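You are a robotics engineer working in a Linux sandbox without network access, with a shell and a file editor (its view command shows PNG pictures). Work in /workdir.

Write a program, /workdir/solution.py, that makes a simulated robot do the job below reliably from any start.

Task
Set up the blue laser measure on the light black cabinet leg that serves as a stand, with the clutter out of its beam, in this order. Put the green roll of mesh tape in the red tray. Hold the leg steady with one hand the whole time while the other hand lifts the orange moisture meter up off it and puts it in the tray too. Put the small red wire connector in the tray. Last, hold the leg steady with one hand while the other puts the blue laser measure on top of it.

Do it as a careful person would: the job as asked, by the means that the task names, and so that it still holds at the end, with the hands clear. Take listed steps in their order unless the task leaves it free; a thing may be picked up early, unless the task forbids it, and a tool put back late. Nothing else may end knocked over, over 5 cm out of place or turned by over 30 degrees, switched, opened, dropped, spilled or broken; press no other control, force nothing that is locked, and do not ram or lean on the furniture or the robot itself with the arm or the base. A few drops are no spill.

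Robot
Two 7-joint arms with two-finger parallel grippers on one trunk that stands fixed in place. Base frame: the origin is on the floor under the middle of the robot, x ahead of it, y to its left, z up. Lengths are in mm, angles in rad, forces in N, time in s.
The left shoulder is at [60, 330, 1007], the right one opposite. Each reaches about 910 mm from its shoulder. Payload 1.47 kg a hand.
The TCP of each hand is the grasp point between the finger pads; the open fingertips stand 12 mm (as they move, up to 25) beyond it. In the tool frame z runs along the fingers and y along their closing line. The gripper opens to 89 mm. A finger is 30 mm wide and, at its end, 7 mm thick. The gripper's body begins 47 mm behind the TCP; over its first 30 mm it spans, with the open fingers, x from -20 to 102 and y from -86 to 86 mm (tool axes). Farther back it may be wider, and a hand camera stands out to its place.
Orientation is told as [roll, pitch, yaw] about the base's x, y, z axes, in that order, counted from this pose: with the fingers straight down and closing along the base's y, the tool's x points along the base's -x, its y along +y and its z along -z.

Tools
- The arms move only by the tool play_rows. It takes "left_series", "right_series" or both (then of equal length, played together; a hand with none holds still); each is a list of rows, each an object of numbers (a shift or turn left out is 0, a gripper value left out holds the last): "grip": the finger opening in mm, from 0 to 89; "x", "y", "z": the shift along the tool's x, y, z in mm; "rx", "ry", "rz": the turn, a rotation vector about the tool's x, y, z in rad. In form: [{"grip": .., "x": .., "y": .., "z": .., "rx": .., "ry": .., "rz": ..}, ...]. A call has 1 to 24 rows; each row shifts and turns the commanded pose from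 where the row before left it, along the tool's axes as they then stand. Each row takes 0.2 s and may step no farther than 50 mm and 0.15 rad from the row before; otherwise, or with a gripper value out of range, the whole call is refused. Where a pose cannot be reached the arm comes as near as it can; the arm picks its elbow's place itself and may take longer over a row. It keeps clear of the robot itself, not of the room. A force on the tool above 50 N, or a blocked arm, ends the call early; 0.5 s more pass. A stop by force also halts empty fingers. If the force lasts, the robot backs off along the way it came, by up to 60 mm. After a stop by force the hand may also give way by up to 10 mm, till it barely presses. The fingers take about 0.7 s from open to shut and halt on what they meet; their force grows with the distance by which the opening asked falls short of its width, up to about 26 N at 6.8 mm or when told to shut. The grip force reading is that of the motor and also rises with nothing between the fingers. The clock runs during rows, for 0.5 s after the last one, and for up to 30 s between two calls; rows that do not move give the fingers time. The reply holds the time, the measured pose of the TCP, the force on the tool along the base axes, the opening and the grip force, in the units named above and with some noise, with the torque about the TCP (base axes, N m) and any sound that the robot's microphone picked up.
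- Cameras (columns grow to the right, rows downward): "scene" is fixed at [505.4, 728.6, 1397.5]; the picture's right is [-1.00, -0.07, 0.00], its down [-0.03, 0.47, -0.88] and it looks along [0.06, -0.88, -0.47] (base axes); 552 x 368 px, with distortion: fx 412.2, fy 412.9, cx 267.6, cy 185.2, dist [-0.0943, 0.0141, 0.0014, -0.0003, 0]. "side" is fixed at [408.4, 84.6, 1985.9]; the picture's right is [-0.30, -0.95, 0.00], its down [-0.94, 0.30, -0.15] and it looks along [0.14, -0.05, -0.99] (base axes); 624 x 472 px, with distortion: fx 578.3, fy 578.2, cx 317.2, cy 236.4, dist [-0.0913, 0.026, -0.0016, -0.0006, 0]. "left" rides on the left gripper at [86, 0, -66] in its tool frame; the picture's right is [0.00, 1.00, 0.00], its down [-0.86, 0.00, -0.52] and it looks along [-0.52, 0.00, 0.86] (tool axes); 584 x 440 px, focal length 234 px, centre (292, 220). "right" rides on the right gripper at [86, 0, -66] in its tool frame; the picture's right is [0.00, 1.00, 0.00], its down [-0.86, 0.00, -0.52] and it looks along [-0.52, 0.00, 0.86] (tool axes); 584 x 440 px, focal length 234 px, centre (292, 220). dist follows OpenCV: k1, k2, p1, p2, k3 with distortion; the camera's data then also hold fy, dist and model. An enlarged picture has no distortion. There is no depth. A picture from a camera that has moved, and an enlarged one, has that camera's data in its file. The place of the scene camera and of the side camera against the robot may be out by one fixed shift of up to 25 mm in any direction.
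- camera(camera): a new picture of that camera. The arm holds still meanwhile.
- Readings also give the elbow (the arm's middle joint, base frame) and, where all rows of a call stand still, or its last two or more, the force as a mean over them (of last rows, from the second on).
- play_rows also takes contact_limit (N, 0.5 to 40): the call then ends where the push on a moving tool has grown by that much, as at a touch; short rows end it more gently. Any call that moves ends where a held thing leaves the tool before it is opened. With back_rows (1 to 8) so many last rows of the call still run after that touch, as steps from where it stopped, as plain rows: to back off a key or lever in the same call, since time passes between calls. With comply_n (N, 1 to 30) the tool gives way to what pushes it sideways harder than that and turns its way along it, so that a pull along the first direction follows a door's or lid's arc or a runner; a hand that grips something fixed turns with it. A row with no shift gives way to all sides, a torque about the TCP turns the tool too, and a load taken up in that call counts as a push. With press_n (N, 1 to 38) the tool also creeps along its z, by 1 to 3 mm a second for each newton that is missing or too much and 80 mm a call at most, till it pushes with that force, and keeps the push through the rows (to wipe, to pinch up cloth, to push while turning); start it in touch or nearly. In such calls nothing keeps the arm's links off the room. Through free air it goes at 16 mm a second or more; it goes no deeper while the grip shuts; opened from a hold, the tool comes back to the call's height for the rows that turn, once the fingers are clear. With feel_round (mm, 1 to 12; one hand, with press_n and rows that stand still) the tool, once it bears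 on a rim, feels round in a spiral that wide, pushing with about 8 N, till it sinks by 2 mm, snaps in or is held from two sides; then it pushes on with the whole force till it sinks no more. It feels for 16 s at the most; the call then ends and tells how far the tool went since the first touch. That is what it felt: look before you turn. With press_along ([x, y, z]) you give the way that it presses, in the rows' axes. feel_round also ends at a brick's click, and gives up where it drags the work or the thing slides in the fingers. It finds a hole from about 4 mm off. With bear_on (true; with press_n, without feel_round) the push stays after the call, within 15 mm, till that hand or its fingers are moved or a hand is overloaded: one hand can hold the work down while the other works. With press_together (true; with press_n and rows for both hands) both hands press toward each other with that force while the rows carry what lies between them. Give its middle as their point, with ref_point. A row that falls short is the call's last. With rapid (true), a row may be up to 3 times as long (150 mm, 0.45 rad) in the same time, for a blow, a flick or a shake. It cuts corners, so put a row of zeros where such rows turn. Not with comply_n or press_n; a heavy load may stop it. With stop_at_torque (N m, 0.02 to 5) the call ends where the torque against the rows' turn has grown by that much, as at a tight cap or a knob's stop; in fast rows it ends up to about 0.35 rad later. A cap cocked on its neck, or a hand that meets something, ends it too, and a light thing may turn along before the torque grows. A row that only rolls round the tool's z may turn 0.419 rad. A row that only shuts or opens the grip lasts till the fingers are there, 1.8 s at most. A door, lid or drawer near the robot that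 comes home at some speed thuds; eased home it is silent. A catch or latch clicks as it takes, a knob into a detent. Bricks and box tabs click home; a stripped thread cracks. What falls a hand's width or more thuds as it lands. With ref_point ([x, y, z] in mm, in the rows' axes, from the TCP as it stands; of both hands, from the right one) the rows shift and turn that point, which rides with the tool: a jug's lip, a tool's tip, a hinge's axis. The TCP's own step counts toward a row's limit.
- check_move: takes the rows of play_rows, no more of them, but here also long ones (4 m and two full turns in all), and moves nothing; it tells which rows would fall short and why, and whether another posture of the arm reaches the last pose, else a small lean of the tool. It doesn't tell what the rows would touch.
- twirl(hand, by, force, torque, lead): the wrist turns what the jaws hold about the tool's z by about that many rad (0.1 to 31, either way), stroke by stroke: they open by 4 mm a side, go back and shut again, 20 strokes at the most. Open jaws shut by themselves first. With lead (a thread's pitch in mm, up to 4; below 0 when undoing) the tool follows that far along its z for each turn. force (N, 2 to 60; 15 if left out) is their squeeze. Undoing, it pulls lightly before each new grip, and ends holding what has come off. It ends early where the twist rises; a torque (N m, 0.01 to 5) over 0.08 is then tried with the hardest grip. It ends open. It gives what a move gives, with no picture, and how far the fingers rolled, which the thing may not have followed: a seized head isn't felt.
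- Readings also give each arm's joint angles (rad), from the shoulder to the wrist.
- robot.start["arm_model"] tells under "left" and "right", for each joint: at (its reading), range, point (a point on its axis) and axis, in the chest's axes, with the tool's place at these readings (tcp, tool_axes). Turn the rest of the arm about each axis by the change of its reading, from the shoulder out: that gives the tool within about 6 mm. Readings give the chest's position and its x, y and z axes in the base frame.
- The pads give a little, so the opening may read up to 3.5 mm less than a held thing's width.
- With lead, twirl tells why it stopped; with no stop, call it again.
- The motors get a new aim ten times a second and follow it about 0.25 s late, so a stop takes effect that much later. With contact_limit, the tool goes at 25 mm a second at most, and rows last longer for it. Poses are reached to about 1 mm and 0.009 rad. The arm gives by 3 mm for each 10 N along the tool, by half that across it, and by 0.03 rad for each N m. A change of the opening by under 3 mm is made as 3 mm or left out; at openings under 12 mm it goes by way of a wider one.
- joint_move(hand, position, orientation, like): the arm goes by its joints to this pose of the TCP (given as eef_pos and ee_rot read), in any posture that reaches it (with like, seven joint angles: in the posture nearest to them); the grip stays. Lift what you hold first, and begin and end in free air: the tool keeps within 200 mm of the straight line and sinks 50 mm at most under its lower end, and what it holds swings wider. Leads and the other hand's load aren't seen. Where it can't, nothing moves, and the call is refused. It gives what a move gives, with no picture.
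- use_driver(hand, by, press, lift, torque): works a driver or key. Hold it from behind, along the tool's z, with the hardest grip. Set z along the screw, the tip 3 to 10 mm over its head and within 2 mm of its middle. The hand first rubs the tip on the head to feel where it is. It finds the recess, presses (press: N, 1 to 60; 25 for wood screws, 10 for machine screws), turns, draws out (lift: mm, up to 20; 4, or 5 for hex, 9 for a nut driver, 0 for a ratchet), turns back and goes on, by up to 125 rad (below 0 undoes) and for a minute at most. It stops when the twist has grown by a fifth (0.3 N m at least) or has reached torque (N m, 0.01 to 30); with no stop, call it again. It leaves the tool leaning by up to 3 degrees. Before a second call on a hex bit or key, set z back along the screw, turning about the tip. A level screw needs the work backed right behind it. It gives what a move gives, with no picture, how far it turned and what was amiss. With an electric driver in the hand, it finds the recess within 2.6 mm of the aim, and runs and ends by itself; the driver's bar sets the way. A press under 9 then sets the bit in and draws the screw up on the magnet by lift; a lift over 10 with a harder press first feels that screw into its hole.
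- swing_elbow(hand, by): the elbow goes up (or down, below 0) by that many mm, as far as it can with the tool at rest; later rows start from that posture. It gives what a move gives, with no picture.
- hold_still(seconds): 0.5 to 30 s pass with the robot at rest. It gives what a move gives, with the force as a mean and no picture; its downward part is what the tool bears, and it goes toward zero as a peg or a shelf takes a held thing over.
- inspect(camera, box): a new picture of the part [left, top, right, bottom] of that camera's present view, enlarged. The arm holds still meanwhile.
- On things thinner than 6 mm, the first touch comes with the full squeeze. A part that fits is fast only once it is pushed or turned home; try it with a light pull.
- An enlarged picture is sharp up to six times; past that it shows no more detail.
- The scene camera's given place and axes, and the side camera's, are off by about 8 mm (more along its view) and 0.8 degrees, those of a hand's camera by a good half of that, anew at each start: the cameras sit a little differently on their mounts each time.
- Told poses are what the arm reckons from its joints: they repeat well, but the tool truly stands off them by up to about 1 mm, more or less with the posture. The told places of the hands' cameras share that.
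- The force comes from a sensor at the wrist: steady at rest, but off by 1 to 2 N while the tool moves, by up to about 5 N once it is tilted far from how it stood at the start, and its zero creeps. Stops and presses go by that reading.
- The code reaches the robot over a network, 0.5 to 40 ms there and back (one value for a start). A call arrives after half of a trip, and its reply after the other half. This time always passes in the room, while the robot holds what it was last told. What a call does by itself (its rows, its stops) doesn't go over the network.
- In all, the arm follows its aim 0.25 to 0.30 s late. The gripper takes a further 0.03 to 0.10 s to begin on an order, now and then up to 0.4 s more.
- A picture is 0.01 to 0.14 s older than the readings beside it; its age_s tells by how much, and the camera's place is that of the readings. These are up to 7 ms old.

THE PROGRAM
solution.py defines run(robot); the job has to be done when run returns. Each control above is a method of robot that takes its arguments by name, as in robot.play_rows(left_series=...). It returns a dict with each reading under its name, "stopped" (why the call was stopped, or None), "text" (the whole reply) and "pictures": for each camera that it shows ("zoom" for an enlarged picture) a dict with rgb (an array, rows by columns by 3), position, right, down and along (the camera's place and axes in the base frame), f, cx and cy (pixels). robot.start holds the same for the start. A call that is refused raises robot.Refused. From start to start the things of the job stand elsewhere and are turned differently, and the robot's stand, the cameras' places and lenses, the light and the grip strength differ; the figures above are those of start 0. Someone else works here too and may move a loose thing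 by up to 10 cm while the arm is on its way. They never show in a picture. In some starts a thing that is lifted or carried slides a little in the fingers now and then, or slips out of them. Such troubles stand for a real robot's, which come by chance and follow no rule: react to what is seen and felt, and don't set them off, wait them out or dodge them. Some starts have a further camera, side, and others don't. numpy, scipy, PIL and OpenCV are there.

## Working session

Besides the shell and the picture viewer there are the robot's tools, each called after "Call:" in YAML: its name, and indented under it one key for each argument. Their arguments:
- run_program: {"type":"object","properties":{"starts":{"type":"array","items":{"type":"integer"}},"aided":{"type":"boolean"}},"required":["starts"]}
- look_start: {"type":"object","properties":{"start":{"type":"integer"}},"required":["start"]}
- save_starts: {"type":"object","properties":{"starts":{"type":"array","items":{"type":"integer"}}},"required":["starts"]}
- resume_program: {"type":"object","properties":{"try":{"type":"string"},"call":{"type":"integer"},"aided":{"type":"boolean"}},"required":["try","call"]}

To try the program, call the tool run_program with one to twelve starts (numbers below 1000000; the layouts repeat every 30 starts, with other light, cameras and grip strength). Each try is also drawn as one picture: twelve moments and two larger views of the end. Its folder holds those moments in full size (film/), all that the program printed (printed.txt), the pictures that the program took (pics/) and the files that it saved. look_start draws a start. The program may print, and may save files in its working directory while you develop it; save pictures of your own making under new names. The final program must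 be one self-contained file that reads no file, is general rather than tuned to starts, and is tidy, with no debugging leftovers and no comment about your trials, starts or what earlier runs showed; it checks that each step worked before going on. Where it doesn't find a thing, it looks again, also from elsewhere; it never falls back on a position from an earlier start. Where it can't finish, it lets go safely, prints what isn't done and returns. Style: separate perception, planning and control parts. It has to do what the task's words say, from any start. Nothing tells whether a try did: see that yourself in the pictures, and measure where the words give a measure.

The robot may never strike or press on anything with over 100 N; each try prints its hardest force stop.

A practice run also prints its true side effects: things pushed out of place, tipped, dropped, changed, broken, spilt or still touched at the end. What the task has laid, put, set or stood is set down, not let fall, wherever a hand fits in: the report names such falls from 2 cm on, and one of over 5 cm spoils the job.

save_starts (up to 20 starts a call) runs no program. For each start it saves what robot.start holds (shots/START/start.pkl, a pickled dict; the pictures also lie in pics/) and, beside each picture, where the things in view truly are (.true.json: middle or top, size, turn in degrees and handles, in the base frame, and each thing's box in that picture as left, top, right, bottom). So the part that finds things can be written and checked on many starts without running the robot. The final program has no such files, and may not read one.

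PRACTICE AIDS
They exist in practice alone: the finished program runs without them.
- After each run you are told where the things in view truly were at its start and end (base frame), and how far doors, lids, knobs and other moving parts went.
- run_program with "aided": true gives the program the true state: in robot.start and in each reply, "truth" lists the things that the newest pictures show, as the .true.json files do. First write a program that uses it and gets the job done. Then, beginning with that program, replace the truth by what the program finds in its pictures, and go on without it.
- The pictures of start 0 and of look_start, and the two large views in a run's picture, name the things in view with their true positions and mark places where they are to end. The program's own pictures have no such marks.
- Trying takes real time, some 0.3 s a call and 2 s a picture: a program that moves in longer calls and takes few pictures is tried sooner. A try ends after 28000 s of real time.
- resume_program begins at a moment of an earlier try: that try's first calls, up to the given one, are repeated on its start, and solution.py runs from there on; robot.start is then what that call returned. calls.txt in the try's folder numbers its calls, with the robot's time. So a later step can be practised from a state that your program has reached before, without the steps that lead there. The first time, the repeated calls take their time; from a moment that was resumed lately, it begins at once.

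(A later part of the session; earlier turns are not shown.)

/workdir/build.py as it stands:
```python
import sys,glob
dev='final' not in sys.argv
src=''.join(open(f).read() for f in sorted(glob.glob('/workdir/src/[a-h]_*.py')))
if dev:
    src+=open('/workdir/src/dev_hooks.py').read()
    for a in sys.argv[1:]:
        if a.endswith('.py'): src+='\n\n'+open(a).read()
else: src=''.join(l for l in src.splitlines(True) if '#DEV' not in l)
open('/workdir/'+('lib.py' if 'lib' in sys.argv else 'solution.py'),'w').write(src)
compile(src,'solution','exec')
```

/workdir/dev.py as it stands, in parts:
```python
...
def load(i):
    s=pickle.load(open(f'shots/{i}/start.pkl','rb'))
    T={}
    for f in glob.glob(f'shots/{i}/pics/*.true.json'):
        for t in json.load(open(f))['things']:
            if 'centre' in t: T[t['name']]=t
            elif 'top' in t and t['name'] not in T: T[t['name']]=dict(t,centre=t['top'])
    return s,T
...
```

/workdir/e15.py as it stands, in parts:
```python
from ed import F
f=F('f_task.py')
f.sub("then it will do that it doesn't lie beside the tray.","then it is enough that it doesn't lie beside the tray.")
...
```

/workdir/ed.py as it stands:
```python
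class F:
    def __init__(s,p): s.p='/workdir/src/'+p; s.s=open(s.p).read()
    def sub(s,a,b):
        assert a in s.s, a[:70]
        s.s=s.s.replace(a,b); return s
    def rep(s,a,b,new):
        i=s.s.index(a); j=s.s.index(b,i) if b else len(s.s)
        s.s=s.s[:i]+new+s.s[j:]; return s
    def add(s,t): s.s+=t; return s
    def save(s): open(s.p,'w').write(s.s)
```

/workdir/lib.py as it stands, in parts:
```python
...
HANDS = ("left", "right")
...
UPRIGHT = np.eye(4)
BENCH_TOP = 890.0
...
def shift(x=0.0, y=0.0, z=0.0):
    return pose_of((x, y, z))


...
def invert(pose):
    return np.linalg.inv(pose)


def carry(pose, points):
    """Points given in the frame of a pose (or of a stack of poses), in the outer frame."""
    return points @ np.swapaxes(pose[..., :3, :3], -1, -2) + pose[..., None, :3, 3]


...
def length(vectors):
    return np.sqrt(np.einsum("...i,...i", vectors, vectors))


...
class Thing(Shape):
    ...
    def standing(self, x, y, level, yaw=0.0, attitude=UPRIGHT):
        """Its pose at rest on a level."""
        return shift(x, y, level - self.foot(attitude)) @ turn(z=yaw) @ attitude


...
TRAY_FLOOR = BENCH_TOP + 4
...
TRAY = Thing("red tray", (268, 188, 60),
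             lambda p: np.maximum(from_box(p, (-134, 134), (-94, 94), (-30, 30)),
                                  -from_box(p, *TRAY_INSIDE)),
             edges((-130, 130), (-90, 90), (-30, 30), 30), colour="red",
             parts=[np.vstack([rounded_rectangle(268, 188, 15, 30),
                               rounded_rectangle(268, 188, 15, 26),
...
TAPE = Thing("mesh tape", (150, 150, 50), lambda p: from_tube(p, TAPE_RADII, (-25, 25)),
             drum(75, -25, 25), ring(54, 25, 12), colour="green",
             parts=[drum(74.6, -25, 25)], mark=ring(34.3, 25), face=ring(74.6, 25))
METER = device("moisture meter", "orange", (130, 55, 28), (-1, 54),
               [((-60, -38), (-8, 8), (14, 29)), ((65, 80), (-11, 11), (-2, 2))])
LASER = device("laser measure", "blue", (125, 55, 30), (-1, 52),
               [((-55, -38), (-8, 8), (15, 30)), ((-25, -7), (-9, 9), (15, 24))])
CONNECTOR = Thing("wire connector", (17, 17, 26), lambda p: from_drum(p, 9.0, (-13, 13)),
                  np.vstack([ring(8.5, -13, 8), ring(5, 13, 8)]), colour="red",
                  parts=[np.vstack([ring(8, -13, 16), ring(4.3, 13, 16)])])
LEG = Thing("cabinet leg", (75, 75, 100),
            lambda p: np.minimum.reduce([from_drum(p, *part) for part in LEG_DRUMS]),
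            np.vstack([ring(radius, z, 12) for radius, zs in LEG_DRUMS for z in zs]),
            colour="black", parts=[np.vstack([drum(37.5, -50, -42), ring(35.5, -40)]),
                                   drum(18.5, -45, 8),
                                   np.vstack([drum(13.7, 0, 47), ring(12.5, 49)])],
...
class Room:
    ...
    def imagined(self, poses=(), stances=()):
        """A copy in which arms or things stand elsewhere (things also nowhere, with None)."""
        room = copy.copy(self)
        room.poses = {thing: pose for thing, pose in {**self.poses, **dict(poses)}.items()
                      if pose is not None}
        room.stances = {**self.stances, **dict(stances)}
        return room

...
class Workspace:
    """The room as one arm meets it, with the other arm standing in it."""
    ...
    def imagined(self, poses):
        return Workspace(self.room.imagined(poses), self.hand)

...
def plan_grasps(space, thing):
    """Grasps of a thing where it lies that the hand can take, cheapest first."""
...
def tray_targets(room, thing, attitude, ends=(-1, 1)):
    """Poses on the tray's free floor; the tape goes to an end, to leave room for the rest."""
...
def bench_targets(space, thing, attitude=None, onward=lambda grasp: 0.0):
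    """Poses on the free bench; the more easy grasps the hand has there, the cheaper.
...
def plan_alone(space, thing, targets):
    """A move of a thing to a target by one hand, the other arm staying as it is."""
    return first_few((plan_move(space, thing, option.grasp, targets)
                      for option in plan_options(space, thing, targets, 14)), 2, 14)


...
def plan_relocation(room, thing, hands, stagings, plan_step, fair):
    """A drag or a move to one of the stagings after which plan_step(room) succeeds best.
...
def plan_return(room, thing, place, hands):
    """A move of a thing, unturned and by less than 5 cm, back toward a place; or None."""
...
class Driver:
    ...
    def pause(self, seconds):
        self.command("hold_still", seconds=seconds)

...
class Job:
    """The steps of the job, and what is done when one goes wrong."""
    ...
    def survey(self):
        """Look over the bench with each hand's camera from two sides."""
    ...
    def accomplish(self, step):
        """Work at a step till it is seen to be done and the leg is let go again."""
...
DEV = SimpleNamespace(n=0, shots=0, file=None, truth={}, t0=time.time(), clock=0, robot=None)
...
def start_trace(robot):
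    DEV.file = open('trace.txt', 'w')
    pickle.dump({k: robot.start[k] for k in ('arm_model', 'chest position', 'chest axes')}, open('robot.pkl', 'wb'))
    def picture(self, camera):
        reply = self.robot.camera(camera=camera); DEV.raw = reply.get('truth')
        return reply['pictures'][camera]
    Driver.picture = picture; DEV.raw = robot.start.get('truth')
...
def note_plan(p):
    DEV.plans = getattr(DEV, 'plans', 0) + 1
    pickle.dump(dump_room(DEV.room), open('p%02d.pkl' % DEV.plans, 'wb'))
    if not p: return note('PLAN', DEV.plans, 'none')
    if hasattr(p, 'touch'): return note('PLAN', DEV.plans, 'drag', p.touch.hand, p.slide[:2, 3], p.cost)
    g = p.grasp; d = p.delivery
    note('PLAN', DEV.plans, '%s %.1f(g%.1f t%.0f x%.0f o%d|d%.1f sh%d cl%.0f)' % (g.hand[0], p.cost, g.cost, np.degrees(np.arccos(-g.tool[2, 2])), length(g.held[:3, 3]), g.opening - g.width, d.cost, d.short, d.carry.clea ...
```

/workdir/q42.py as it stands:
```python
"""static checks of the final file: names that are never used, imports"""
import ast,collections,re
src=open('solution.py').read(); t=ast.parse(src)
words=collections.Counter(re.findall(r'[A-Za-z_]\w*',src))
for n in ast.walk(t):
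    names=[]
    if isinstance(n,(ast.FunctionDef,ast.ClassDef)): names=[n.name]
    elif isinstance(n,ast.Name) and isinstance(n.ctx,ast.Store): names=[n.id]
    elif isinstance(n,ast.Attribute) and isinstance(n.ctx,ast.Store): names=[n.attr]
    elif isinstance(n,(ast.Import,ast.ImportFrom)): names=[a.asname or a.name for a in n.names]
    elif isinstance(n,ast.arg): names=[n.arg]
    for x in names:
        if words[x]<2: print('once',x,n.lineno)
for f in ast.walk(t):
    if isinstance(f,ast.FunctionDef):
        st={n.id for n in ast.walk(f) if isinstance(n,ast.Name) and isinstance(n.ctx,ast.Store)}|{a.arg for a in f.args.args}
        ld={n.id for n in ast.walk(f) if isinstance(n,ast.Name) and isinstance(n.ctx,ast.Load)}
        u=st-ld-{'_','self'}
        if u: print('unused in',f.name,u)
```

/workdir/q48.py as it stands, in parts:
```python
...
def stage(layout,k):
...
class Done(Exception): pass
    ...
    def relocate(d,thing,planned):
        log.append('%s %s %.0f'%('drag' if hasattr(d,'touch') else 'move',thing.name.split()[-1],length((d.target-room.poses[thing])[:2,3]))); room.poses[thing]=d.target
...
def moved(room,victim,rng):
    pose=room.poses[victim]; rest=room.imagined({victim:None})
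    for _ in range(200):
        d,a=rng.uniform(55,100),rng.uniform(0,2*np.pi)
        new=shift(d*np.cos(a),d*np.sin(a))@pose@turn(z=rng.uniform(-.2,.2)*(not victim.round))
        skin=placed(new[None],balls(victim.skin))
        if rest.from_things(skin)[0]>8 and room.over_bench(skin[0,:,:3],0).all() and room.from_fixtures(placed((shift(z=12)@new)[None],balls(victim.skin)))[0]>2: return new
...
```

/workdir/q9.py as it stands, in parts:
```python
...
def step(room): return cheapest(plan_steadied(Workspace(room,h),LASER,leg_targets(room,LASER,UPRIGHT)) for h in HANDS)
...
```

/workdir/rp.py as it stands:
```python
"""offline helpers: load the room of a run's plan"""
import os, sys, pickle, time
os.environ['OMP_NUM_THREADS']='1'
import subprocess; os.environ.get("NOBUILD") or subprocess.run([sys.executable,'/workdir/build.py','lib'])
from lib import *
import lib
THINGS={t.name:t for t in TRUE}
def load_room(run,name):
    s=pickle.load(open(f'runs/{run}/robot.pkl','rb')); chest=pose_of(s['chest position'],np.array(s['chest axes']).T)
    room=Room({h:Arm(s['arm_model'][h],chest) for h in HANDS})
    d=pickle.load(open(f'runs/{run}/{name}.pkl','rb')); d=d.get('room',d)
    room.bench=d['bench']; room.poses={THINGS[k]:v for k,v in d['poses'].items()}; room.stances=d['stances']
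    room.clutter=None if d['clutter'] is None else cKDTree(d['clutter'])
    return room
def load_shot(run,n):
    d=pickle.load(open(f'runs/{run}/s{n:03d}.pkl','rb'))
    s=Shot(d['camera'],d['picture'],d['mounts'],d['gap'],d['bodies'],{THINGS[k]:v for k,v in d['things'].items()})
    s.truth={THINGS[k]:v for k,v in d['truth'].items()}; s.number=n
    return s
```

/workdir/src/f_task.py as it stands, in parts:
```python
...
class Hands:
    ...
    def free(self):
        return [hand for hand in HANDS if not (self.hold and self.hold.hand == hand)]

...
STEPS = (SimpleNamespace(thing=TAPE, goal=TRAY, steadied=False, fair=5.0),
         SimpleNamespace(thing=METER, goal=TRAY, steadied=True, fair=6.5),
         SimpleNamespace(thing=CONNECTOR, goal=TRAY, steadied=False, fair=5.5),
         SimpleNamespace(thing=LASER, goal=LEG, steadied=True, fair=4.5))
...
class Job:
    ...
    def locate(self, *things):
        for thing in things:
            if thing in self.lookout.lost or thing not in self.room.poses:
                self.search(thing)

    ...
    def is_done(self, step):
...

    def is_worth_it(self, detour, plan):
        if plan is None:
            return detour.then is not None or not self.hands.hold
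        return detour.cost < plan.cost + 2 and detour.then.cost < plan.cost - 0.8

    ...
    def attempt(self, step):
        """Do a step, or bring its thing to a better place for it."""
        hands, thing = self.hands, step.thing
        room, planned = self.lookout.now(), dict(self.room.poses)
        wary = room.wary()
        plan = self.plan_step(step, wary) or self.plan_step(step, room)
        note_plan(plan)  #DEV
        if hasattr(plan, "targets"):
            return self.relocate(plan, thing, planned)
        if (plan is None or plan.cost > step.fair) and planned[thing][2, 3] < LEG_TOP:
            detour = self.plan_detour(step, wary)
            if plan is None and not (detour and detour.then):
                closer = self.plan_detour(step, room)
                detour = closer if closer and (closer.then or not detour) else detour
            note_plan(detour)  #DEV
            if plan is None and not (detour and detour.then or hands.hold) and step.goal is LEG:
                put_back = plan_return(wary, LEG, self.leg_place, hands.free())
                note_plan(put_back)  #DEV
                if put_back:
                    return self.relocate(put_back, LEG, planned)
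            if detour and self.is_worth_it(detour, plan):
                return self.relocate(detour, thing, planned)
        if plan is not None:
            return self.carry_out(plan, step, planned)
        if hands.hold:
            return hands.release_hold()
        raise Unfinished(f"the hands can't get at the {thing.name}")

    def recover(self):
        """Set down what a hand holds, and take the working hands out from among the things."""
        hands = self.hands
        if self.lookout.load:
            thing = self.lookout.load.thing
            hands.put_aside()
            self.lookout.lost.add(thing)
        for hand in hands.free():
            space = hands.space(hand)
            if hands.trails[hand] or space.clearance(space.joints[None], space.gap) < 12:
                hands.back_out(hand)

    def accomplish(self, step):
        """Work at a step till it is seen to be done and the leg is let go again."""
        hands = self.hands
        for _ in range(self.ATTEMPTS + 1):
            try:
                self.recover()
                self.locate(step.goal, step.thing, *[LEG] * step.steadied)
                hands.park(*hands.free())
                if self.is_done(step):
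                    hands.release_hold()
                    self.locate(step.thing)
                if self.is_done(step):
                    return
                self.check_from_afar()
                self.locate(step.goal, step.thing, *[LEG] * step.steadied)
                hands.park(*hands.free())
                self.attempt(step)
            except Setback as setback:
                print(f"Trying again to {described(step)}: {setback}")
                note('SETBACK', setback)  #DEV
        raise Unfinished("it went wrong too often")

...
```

```bash
cd /workdir && cat > q49.py <<'E'
from q48 import *
for k,v,layout,i in ((2,CONNECTOR,8,0),(2,CONNECTOR,17,1),(2,CONNECTOR,21,1),(2,CONNECTOR,22,3),(2,CONNECTOR,29,0),(2,LASER,22,3),(2,LEG,22,0),(2,LEG,26,1)):
    room,_=stage(layout,k); room.poses[v]=moved(room,v,np.random.default_rng([layout,i,k]))
    c=room.poses[CONNECTOR][:3,3]
    def ok(r):
        return [ (len(plan_grasps(Workspace(r,h),CONNECTOR)), bool(plan_alone(Workspace(r,h),CONNECTOR,tray_targets(r,CONNECTOR,UPRIGHT)))) for h in HANDS]
    nc=room.imagined(); nc.clutter=None
    print(v.name,layout,c,'reach',['%.0f'%length(c-room.arms[h].shoulder) for h in HANDS],'tray %.0f'%TRAY.distance(carry(invert(room.poses[TRAY]),c[None]))[0],'clutter %.0f'%room.clutter.query(c[:2])[0],ok(room))
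    print('    ',{t.name.split()[-1]:any(b for a,b in ok(room.imagined({t:None}))) for t in (LEG,LASER)},'noclutter',ok(nc))
E
NOBUILD=1 python q49.py
```

```text
wire connector 8 [638.8  30.6 903. ] reach ['660', '690'] tray 17 clutter 108 [(0, False), (0, False)]
     {'leg': False, 'measure': False} noclutter [(0, False), (0, False)]
wire connector 17 [431.3  12.8 903. ] reach ['499', '516'] tray 20 clutter 303 [(0, False), (0, False)]
     {'leg': False, 'measure': False} noclutter [(0, False), (0, False)]
wire connector 21 [482.2 -38.8 903. ] reach ['570', '523'] tray 19 clutter 234 [(0, False), (0, False)]
     {'leg': False, 'measure': False} noclutter [(0, False), (0, False)]
wire connector 22 [943.3 116.  903. ] reach ['915', '995'] tray 280 clutter 40 [(0, False), (0, False)]
     {'leg': False, 'measure': False} noclutter [(0, False), (0, False)]
wire connector 29 [752.5 177.4 903. ] reach ['717', '865'] tray 191 clutter 101 [(0, False), (0, False)]
     {'leg': False, 'measure': True} noclutter [(0, False), (0, False)]
laser measure 22 [853.8 160.3 903. ] reach ['818', '939'] tray 228 clutter 77 [(0, False), (0, False)]
     {'leg': False, 'measure': True} noclutter [(0, False), (0, False)]
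cabinet leg 22 [853.8 160.3 903. ] reach ['818', '939'] tray 228 clutter 77 [(0, False), (0, False)]
     {'leg': True, 'measure': False} noclutter [(0, False), (0, False)]
cabinet leg 26 [814.9  98.4 903. ] reach ['796', '874'] tray 236 clutter 95 [(0, False), (0, False)]
     {'leg': True, 'measure': False} noclutter [(0, False), (0, False)]
```

```bash
cd /workdir && sed -n '/    def attempt/,/    def recover/p' src/f_task.py | sed -n 14,26p && cat > e18.py <<'E'
from ed import F
f=F('f_task.py')
f.rep('''            if plan is None and not (detour and detour.then or hands.hold) and step.goal is LEG:
''','''            if detour and self.is_worth_it(detour, plan):''','''            if plan is None and not (detour and detour.then or hands.hold):
                for obstacle, clearing in self.plan_clearings(step, wary):
                    note_plan(clearing)  #DEV
                    if clearing:
                        return self.relocate(clearing, obstacle, planned)
''')
f.sub('''    def is_worth_it(self''','''    def plan_clearings(self, step, room):
        """Things that keep the hands from a step, each with a move out of its way or None."""
        hands, plan_step = self.hands.free(), functools.partial(self.plan_step, step)
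        if step.goal is LEG or self.is_done(STEPS[1]) and plan_step(room.imagined({LEG: None})):
            yield LEG, plan_return(room, LEG, self.leg_place, hands)
        if step.thing is not LASER and plan_step(room.imagined({LASER: None})):
            places = [bench_targets(Workspace(room, hand), LASER) for hand in hands]
            plan = plan_relocation(room, LASER, hands, places, plan_step, step.fair)
            yield LASER, plan if plan and plan.then else None

    def is_worth_it(self''')
f.sub('''        hands = self.hands
        for _ in range(self.ATTEMPTS + 1):''','''        hands = self.hands
        needed = [step.goal, step.thing] + [LEG] * (step.thing is not TAPE)
        for _ in range(self.ATTEMPTS + 1):''')
f.sub('self.locate(step.goal, step.thing, *[LEG] * step.steadied)','self.locate(*needed)')
f.save()
E
python e18.py && python build.py lib && (NOBUILD=1 python q48.py 2 LEG 2, 4; NOBUILD=1 python q48.py 2 LEG 0,4 22; NOBUILD=1 python q48.py 2 LEG 1,4 26) > o48f.txt 2>&1 & 
cd /workdir; sleep 6; (NOBUILD=1 python q48.py 2 LASER 3, 22; NOBUILD=1 python q48.py 2 CONNECTOR 0, 29 8;  NOBUILD=1 python q48.py 2 CONNECTOR 3, 22) 2>&1; wait; cat o48f.txt
```

```text
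                detour = closer if closer and (closer.then or not detour) else detour
            note_plan(detour)  #DEV
            if plan is None and not (detour and detour.then or hands.hold) and step.goal is LEG:
                put_back = plan_return(wary, LEG, self.leg_place, hands.free())
                note_plan(put_back)  #DEV
                if put_back:
                    return self.relocate(put_back, LEG, planned)
            if detour and self.is_worth_it(detour, plan):
                return self.relocate(detour, thing, planned)
        if plan is not None:
            return self.carry_out(plan, step, planned)
        if hands.hold:
            return hands.release_hold()
2 LASER 22 3 gap 83 ['drag measure 95', 'ok 4.5'] 11s
2 CONNECTOR 29 0 gap 131 ['drag measure 95', 'ok 2.7'] 12s
2 CONNECTOR 8 0 gap 99 ['FAIL'] 4s
2 CONNECTOR 22 3 gap 202 ['FAIL'] 3s
2 LEG 4 2 gap 54 ['move leg 43', 'move connector 175', 'ok 2.0'] 39s
2 LEG 22 0 gap 57 ['move leg 43', 'ok 5.2'] 6s
2 LEG 22 4 gap 80 ['move leg 43', 'ok 4.5'] 6s
2 LEG 26 1 gap 84 ['move leg 43', 'move leg 43', 'ok 5.4'] 11s
2 LEG 26 4 gap 80 ['move leg 43', 'move connector 153', 'ok 1.8'] 12s
```

```bash
cd /workdir && python build.py final && cp solution.py final_v4.py && diff final_v3.py final_v4.py; python q42.py | tail -5; grep -c "DEV\|pickle\|open(" solution.py; awk 'length>100' solution.py | wc -l
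```

```text
2743a2744,2753
>     def plan_clearings(self, step, room):
>         """Things that keep the hands from a step, each with a move out of its way or None."""
>         hands, plan_step = self.hands.free(), functools.partial(self.plan_step, step)
>         if step.goal is LEG or self.is_done(STEPS[1]) and plan_step(room.imagined({LEG: None})):
>             yield LEG, plan_return(room, LEG, self.leg_place, hands)
>         if step.thing is not LASER and plan_step(room.imagined({LASER: None})):
>             places = [bench_targets(Workspace(room, hand), LASER) for hand in hands]
>             plan = plan_relocation(room, LASER, hands, places, plan_step, step.fair)
>             yield LASER, plan if plan and plan.then else None
> 
2783,2786c2793,2796
<             if plan is None and not (detour and detour.then or hands.hold) and step.goal is LEG:
<                 put_back = plan_return(wary, LEG, self.leg_place, hands.free())
<                 if put_back:
<                     return self.relocate(put_back, LEG, planned)
---
>             if plan is None and not (detour and detour.then or hands.hold):
>                 for obstacle, clearing in self.plan_clearings(step, wary):
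>                     if clearing:
>                         return self.relocate(clearing, obstacle, planned)
2809a2820
>         needed = [step.goal, step.thing] + [LEG] * (step.thing is not TAPE)
2813c2824
<                 self.locate(step.goal, step.thing, *[LEG] * step.steadied)
---
>                 self.locate(*needed)
2821c2832
<                 self.locate(step.goal, step.thing, *[LEG] * step.steadied)
---
>                 self.locate(*needed)
once run 2859
0
0
```

Call:
run_program:
  starts: [218]
  aided: false

```text
start 218: the program ran to its end; ended at 321 s after 186 calls; force stops 0; side effects: none; picture: runs/047_start218/film.png
truly, at the start (base frame, mm): mesh tape middle [670.0, -272.0, 915.0], turned -14.0 degrees; punch list tray top [499.0, -38.0, 894.0], turned -141.0 degrees; cabinet leg middle [648.0, 130.0, 940.0], turned -135.0 degrees; moisture meter middle [643.0, 124.0, 1004.0], turned -135.0 degrees; wire connector middle [732.0, 53.0, 903.0], turned 23.0 degrees; laser measure middle [894.0, 198.0, 905.0], turned -156.0 degrees; moisture meter power switch middle [684.0, 165.0, 1025.0], turned to -0.0 degrees (shut 0.0, open 50.0); punch list tray middle [499.0, -38.0, 920.0], turned -141.0 degrees
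truly, at the end (base frame, mm): mesh tape middle [467.0, -71.0, 919.0], turned -65.0 degrees; punch list tray top [499.0, -38.0, 894.0], turned -141.0 degrees; cabinet leg middle [623.0, 211.0, 940.0], turned -133.0 degrees; moisture meter middle [558.0, 12.0, 908.0], turned 137.0 degrees; wire connector middle [467.0, -71.0, 907.0], turned 32.0 degrees; laser measure middle [622.0, 211.0, 1005.0], turned -99.0 degrees
truly, parts that move: moisture meter power switch turns from 0 (shut) to 50 (open) degrees: -0 at the start, -0 to -0 on the way, -0 at the end; laser measure measure key slides from 0 (shut) to 4 (open) mm: -0 at the start, -0 to -0 on the way, -0 at the end; laser measure power switch turns from 0 (shut) to 50 (open) degrees: 0 at the start, 0 to 0 on the way, -0 at the end
All four steps are done.
```

```bash
cd /workdir && wc -c mkresume.py && cut -c1-220 mkresume.py | head -40; tail -14 runs/046_start218/calls.txt | tr '\n' ';'; ls runs/*218/*.pkl runs/*_start128/robot.pkl 2>/dev/null | head -3; sed -n '/^class Driver/,/def glide/p' src/e_control.py | grep -v '^$' | head -40
```

```text
1510 mkresume.py
"""mkresume.py RUN SHOT STEP [fallen]: writes x_resume.py, which goes on from the state of that shot"""
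import sys,pickle,base64,subprocess
run,n,step=sys.argv[1],int(sys.argv[2]),int(sys.argv[3])
d=pickle.load(open(f'runs/{run}/s{n:03d}.pkl','rb')); r=pickle.load(open(f'runs/{run}/robot.pkl','rb'))
blob=base64.b64encode(pickle.dumps((r,d['room'],d['mounts']))).decode()
open('x_resume.py','w').write(f'''
def run(robot):
    import base64
    r, saved, mounts = pickle.loads(base64.b64decode({blob!r}))
    robot.start.update(r); robot.start['pictures'] = dict.fromkeys(mounts)
    start_trace(robot)
    job = Job(robot); room = job.room; T = {{t.name: t for t in TRUE}}
    room.bench = saved['bench']; room.poses.update({{T[k]: v for k, v in saved['poses'].items()}})
    room.clutter = None if saved['clutter'] is None else cKDTree(saved['clutter'])
    job.lookout.mounts.update(mounts); DEV.room = room
    thing = STEPS[{step}].thing
    job.leg_place = np.array({pickle.load(open(f'runs/{run}/p01.pkl','rb'))['poses']['cabinet leg'].tolist()})
    if {'fallen' in sys.argv}:
        job.lookout.fallen.add(thing); job.lookout.lost.add(thing)
    job.driver.pause(0.5)
    if {'held' in sys.argv}:
        job.hands.hold = SimpleNamespace(hand=min(HANDS, key=job.driver.gap), opening=78); job.lookout.now(); job.hands.release_hold()
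    for step in STEPS[{step}:]:
        job.accomplish(step)
    print([job.is_done(s) for s in STEPS])
''')
subprocess.run([sys.executable,'build.py','x_resume.py'])
117 208.9 s camera;118 208.9 s camera;119 212.0 s play_rows;120 214.4 s joint_move;121 216.6 s joint_move;122 216.6 s camera;123 218.0 s hold_still;124 218.0 s camera;125 219.3 s hold_still;126 222.6 s play_rows;127 225.1 s joint_move;128 226.2 s play_rows;129 226.2 s camera;130 226.3 s camera;runs/035_start128/robot.pkl
class Driver:
    """The robot's controls in terms of poses, and its latest readings.
    Each move gives the reason why it stopped early, or None.
    """
    def __init__(self, robot):
        self.robot = robot
        self.readings = dict(robot.start)
    def tool(self, hand):
        spin = Rotation.from_euler("xyz", self.readings[hand + "_ee_rot"]).as_matrix()
        return pose_of(self.readings[hand + "_eef_pos"], spin @ FINGERS_DOWN)
    def joints(self, hand):
        return np.array(self.readings[hand + "_joint angles"], float)
    def gap(self, hand):
        return float(np.clip(self.readings[hand + "_finger_gap"], 0, OPEN))
    def is_leaning(self, hand):
        return re.search(f"the {hand} [a-z ]+ leant on", self.readings["text"]) is not None
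    def picture(self, camera):
        return self.robot.camera(camera=camera)["pictures"][camera]
    def command(self, control, **arguments):
        reply = getattr(self.robot, control)(**arguments)
        self.readings.update(reply)
        trace_call(self, control, arguments, reply)  #DEV
        return reply["stopped"]
    def pause(self, seconds):
        self.command("hold_still", seconds=seconds)
    def pass_through(self, hand, poses, **options):
        """Take the tool through these poses, one row each."""
        rows = []
        for start, end in zip([self.tool(hand)] + list(poses), poses):
            step = invert(start) @ end
            values = np.r_[step[:3, 3], Rotation.from_matrix(step[:3, :3]).as_rotvec()]
            rows.append(dict(zip(("x", "y", "z", "rx", "ry", "rz"), values.tolist())))
        for first in range(0, len(rows), 24):
            series = {hand + "_series": rows[first:first + 24]}
            stopped = self.command("play_rows", **series, **options)
            if stopped:
                return stopped
        return None
    def glide(self, hand, goal, step=30.0, **options):
```

```bash
cd /workdir && cat > mk218.py <<'E'
import sys,pickle,base64,subprocess
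run='035_start128'
d=pickle.load(open(f'runs/{run}/p01.pkl','rb')); r=pickle.load(open(f'runs/{run}/robot.pkl','rb'))
blob=base64.b64encode(pickle.dumps((r,d))).decode()
open('x_resume.py','w').write(f'''
def run(robot):
    import base64
    r, saved = pickle.loads(base64.b64decode({blob!r}))
    robot.start.update(r); robot.start['pictures'] = dict.fromkeys(('scene', 'side', 'left', 'right'))
    start_trace(robot)
    job = Job(robot); room = job.room; R = np.radians
    room.bench = saved['bench']; DEV.room = room
    room.poses.update({{TRAY: TRAY.standing(499, -38, BENCH_TOP, R(-141)), TAPE: TAPE.standing(468, -72, TRAY_FLOOR),
        METER: METER.standing(556, 12, TRAY_FLOOR, R(137)) @ shift(-7.5), LASER: LASER.standing(894, 198, BENCH_TOP, R(-156)),
        LEG: LEG.standing(676, 72, BENCH_TOP), CONNECTOR: CONNECTOR.standing(732, 53, BENCH_TOP)}})
    job.leg_place = LEG.standing(648, 130, BENCH_TOP)
    job.driver.pause(0.5)
    job.survey()
    for step in STEPS[2:]:
        job.accomplish(step)
    print([job.is_done(s) for s in STEPS])
''')
subprocess.run([sys.executable,'build.py','x_resume.py'])
E
python mk218.py && echo built
```

```text
built
```

Call:
resume_program:
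  try: "046_start218"
  call: 130
  aided: true

```text
start 218: the program ran to its end; ended at 480 s after 157 calls; force stops 0; side effects: none; picture: runs/048_start218/film.png
truly, at the start (base frame, mm): mesh tape middle [670.0, -272.0, 915.0], turned -14.0 degrees; punch list tray top [499.0, -38.0, 894.0], turned -141.0 degrees; cabinet leg middle [648.0, 130.0, 940.0], turned -135.0 degrees; moisture meter middle [643.0, 124.0, 1004.0], turned -135.0 degrees; wire connector middle [732.0, 53.0, 903.0], turned 23.0 degrees; laser measure middle [894.0, 198.0, 905.0], turned -156.0 degrees; moisture meter power switch middle [684.0, 165.0, 1025.0], turned to -0.0 degrees (shut 0.0, open 50.0); punch list tray middle [499.0, -38.0, 920.0], turned -141.0 degrees
truly, at the end (base frame, mm): mesh tape middle [468.0, -72.0, 919.0], turned -56.0 degrees; punch list tray top [499.0, -38.0, 894.0], turned -141.0 degrees; cabinet leg middle [656.0, 135.0, 940.0], turned -141.0 degrees; moisture meter middle [556.0, 12.0, 908.0], turned 137.0 degrees; wire connector middle [466.0, -71.0, 907.0], turned 22.0 degrees; laser measure middle [656.0, 134.0, 1005.0], turned -170.0 degrees
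truly, parts that move: moisture meter power switch turns from 0 (shut) to 50 (open) degrees: -0 at the start, -0 to -0 on the way, -0 at the end; laser measure measure key slides from 0 (shut) to 4 (open) mm: -0 at the start, -0 to -0 on the way, -0 at the end; laser measure power switch turns from 0 (shut) to 50 (open) degrees: 0 at the start, 0 to 0 on the way, -0 at the end
Trying again to put the wire connector in the red tray: the cabinet leg met something on the way down
Trying again to put the wire connector in the red tray: the cabinet leg met something on the way down
[np.True_, True, True, np.True_]
```

```bash
cd /workdir && cp final_v4.py solution.py && awk -F'|' '$1+0>262 && $1+0<345' runs/048_start218/trace.txt | grep -v "fit tray\|fit tape\|fit meter\|fit measure\|spot tape\|spot tray\| connector " | sed 's/The play_rows call ended.*//; s/  */ /g' | cut -c1-150 | head -75
```

```text
263.7| 10 > l play_ 6 [ 657.9 77.4 1030.6] F [ 0.2 0. -0.4] g 56.00 
263.7| 10 fit leg l10 [675.2 71.3 940. ] -0 up 1 sup 0.66 view 1.00 moved 0.31 err [-0.8 -0.7 0. ]
263.7| 10 spot leg l10 [675.2 71.3 940. ] 0 up 1 sup 0.69 view 1.00 moved 0.32 err [-0.8 -0.7 0. ]
266.3| 10 > l play_ 6 [672.5 72.4 988.5] F [ 0. 0.2 -0.5] g 56.00 
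266.3| 10 fit leg l11 [675. 71.3 940. ] -0 up 1 sup 0.80 view 1.00 moved 0.20 err [-1. -0.7 0. ]
269.1| 10 > l play_ 9 [672.5 72.5 988.2] F [0.3 0.2 0. ] g 32.80 
269.1| 10 gripped cabinet leg 32.80 28
270.2| 10 > l play_ 3 [ 672.5 72.5 1000.2] F [-0.2 0.1 -1.3] g 32.80 
270.2| 10 delivery 0.10 short 0 cl 21.00 [660. 111.3 940. ]
271.7| 10 > l play_ 4 [ 672.3 72.7 1010.2] F [ 0. 0. -1.3] g 32.80 
273.1| 10 > l play_ 4 [ 665.2 92.3 1010.8] F [ 0.1 -0.1 -1.2] g 32.80 
273.1| 10 spot measure l14 [894.2 197. 905. ] -156 up 1 sup 0.67 view 0.62 moved 0.05 err [ 0.2 -1. -0. ]
274.6| 10 > l play_ 4 [ 658. 112.1 1009.3] F [ 0.1 0. -0.7] g 33.30 
274.6| 10 spot measure l15 none
275.7| 10 > l play_ 4 [ 658.3 112.4 1009.7] F [-0.1 0. -0.1] g 33.30 stopped in row 3 (left hand): the force on the tool changed by as much as was ask
275.7| 10 set down True [ 0.8 0.2 21.6]
276.4| 10 > l play_ 1 [ 656.8 111.7 1009.5] F [ 0.4 0. -0.6] g 33.30 
276.4| 10 SETBACK the cabinet leg met something on the way down
276.4| 11 spot measure l16 none
276.4| 11 delivery 0.06 short 0 cl 21.00 [653.8 134.9 940. ]
277.9| 11 > l play_ 4 [ 656.8 111.7 1009.5] F [ 0.3 0.1 -0.7] g 33.30 
277.9| 11 spot measure l17 none
279.4| 11 > l play_ 4 [ 654.6 123.9 1009.9] F [ 0.1 -0.2 -1.3] g 33.30 
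280.8| 11 > l play_ 4 [ 650.5 135.9 1010.6] F [ 0.1 -0.2 -1.2] g 33.30 
281.6| 11 > l play_ 1 [ 651.6 135. 1010.1] F [-0.1 -0.3 -1. ] g 33.30 
282.6| 11 > l play_ 4 [ 651.9 135.4 1009.4] F [ 0.1 0. -0.3] g 33.30 stopped in row 2 (left hand): the force on the tool changed by as much as was ask
282.6| 11 set down True [ 0.6 -0.4 21.3]
283.3| 11 > l play_ 1 [ 651.1 135.9 1010.2] F [ 0. 0. -1.3] g 33.30 
284.4| 11 > l play_ 7 [ 651.6 135.7 1009.4] F [ 0.2 0. -0.2] g 33.30 stopped in row 3 (left hand): the force on the tool changed by as much as was ask
286.1| 11 > l play_ 5 [ 651.5 135.7 1009.4] F [ 0.2 0. -0.8] g 46.40 
286.1| 11 spot leg l20 [655.2 133.4 940. ] -0 up 1 sup 0.79 view 0.97 moved 1.76 err [-0.8 -0.6 -0. ]
288.8| 11 > l play_ 10 [ 625. 145.9 1084.7] F [ 0.4 -0.1 -0.8] g 46.40 
288.8| 11 SETBACK the cabinet leg met something on the way down
291.3| 11 > l joint 0 [ 533.8 174. 1009. ] F [-0.1 0.1 -0.8] g 46.40 dq 0.01 
292.4| 11 > l play_ 1 [ 533.9 174. 1009.2] F [ 0. 0. -0.7] g 88.30 
292.4| 11 spot leg l21 [655.6 134. 940. ] -0 up 1 sup 0.89 view 1.00 moved 0.74 err [-0.4 0. -0. ]
292.4| 11 spot measure l21 [893.6 198.5 905. ] -157 up 1 sup 0.65 view 1.00 moved 1.80 err [-0.4 0.5 -0. ]
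292.4| 11 fit leg l21 [655.6 134. 940. ] -0 up 1 sup 0.89 view 1.00 moved 0.01 err [-0.4 0. -0. ]
295.9| 11 > l joint 0 [ 220.8 534. 1056.7] F [ 0.2 0.1 -0.3] g 88.30 dq 0.03 
295.9| 12 fit leg s22,s23 [656.4 133. 940. ] -0 up 1 sup 1.00 view 1.00 moved 1.27 err [ 0.4 -1. -0. ]
295.9| 13 PLAN 4 l 2.4(g0.7 t15 x22 o28|d1.8 sh5 cl5) None
298.2| 13 > l play_ 1 [ 221.3 534.1 1056.7] F [ 0.2 -0.1 -0.2] g 46.40 
300.7| 13 > l joint 0 [ 588. 186.7 1084. ] F [ 0.2 0.1 -0.5] g 46.40 dq 0.04 
302.2| 13 > l joint 0 [ 709.6 69.9 1011.5] F [ 0.2 0.4 -0.8] g 46.40 dq 0.02 
302.2| 13 spot meter l24 none
302.2| 13 spot measure l24 [894.5 197.3 905. ] -156 up 1 sup 0.66 view 0.71 moved 0.41 err [ 0.5 -0.7 -0. ]
302.2| 13 fit leg l24 [655.2 134.4 940. ] -0 up 1 sup 0.85 view 0.71 moved 0.57 err [-0.8 0.4 -0. ]
304.7| 13 > l play_ 6 [719.4 62.7 968.1] F [ 0.4 -0.4 -0.5] g 46.40 
304.7| 13 fit leg l25 [654.3 135.9 940. ] -0 up 1 sup 0.97 view 0.27 moved 1.75 err [-1.7 1.9 -0. ]
307.1| 13 > l play_ 6 [729.1 56. 926.1] F [ 0.6 -0.2 0.1] g 46.40 
311.3| 13 > l play_ 9 [729.1 54.9 925. ] F [ 0.1 0.1 -0.4] g 13.60 
312.4| 13 > l play_ 3 [729.1 54.9 937.3] F [ 0.4 0.1 -0.6] g 13.60 
312.4| 13 delivery 1.59 short 5 cl 5.89 [467.4 -71.3 907. ]
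314.4| 13 > l play_ 6 [728.9 55.3 998.5] F [ 0.3 0. -0.5] g 13.60 
314.4| 13 spot meter l28 none
316.6| 13 > l play_ 8 [596.3 -7.8 997.9] F [ 0.3 0. -0.4] g 12.80 
316.6| 13 fit leg l29 [656.3 136. 940. ] -0 up 1 sup 0.96 view 0.98 moved 1.93 err [ 0.3 2. -0. ]
318.8| 13 > l play_ 8 [464.5 -68.7 999.5] F [ 0.1 0.2 -0.6] g 12.80 
319.6| 13 > l play_ 1 [464.9 -68.5 999.5] F [ 0.3 0.1 -0.4] g 12.80 
322.5| 13 > l play_ 12 [465.2 -69. 939.1] F [ 0. 0.1 -0.2] g 12.80 
323.8| 13 > l play_ 4 [464.7 -69. 933.8] F [ 0.1 0.1 -0.3] g 12.80 
323.8| 13 set down False [-0. -0. 0.]
325.7| 13 > l play_ 5 [464.3 -69.2 933.9] F [-0.1 -0.2 -0.2] g 27.20 
328.1| 13 > l play_ 9 [ 451.4 -57.4 1001.9] F [-0.1 0.1 -0.6] g 27.20 
329.6| 13 > l joint 0 [ 393.6 90.8 1076.1] F [ 0.5 0.2 -0.3] g 27.20 dq 0.01 
331.6| 13 > l joint 0 [ 221.3 533.3 1056.6] F [ 0.1 0.1 -0.4] g 27.20 dq 0.03 
332.7| 13 > l play_ 1 [ 221.3 533.5 1056.6] F [ 0.2 0. -0.1] g 88.80 
332.7| 14 fit leg s32,s33 [656.5 133.3 940. ] -0 up 1 sup 1.00 view 1.00 moved 2.73 err [ 0.5 -0.7 -0. ]
332.7| 15 PLAN 5 l 5.8(g1.8 t34 x58 o28|d1.9 sh0 cl2) hold 1.0 spare 14 slope 19
332.7| 44 PLAN 6 l 5.9(g1.4 t43 x38 o28|d0.6 sh0 cl6) None
```

View /workdir/runs/048_start218/film.png

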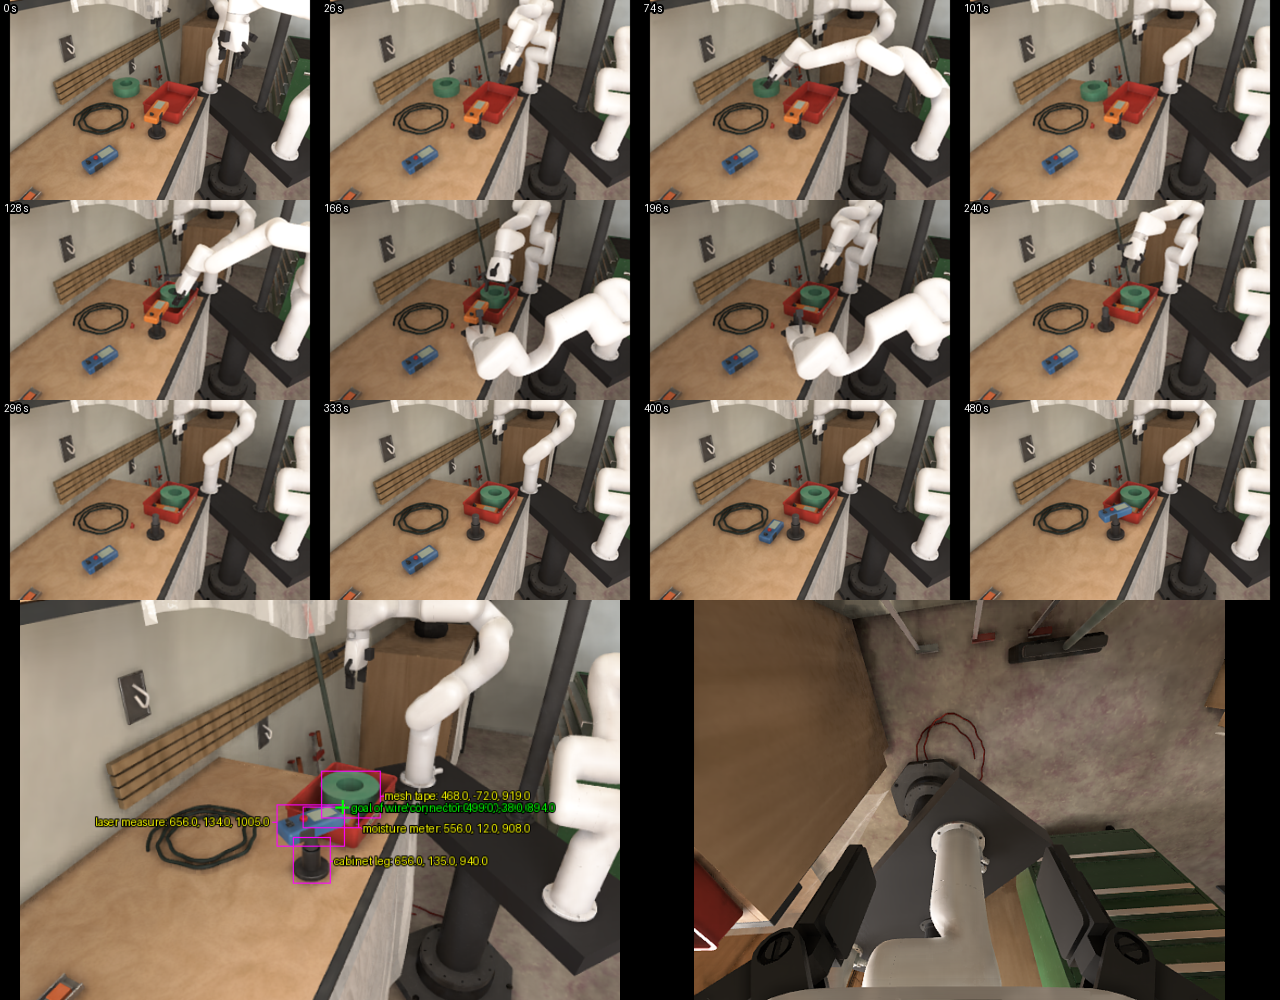

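```bash
cd /workdir && cmp solution.py final_v4.py && echo same && wc -l solution.py src/*.py && ls runs | tail -5
```

```text
same
  2870 solution.py
   363 src/a_geometry.py
   519 src/b_perception.py
   139 src/c_arm.py
   950 src/d_plan.py
    52 src/dev_hooks.py
   111 src/e_control.py
   813 src/f_task.py
  5817 total
046_start227
046_start228
046_start237
047_start218
048_start218
```

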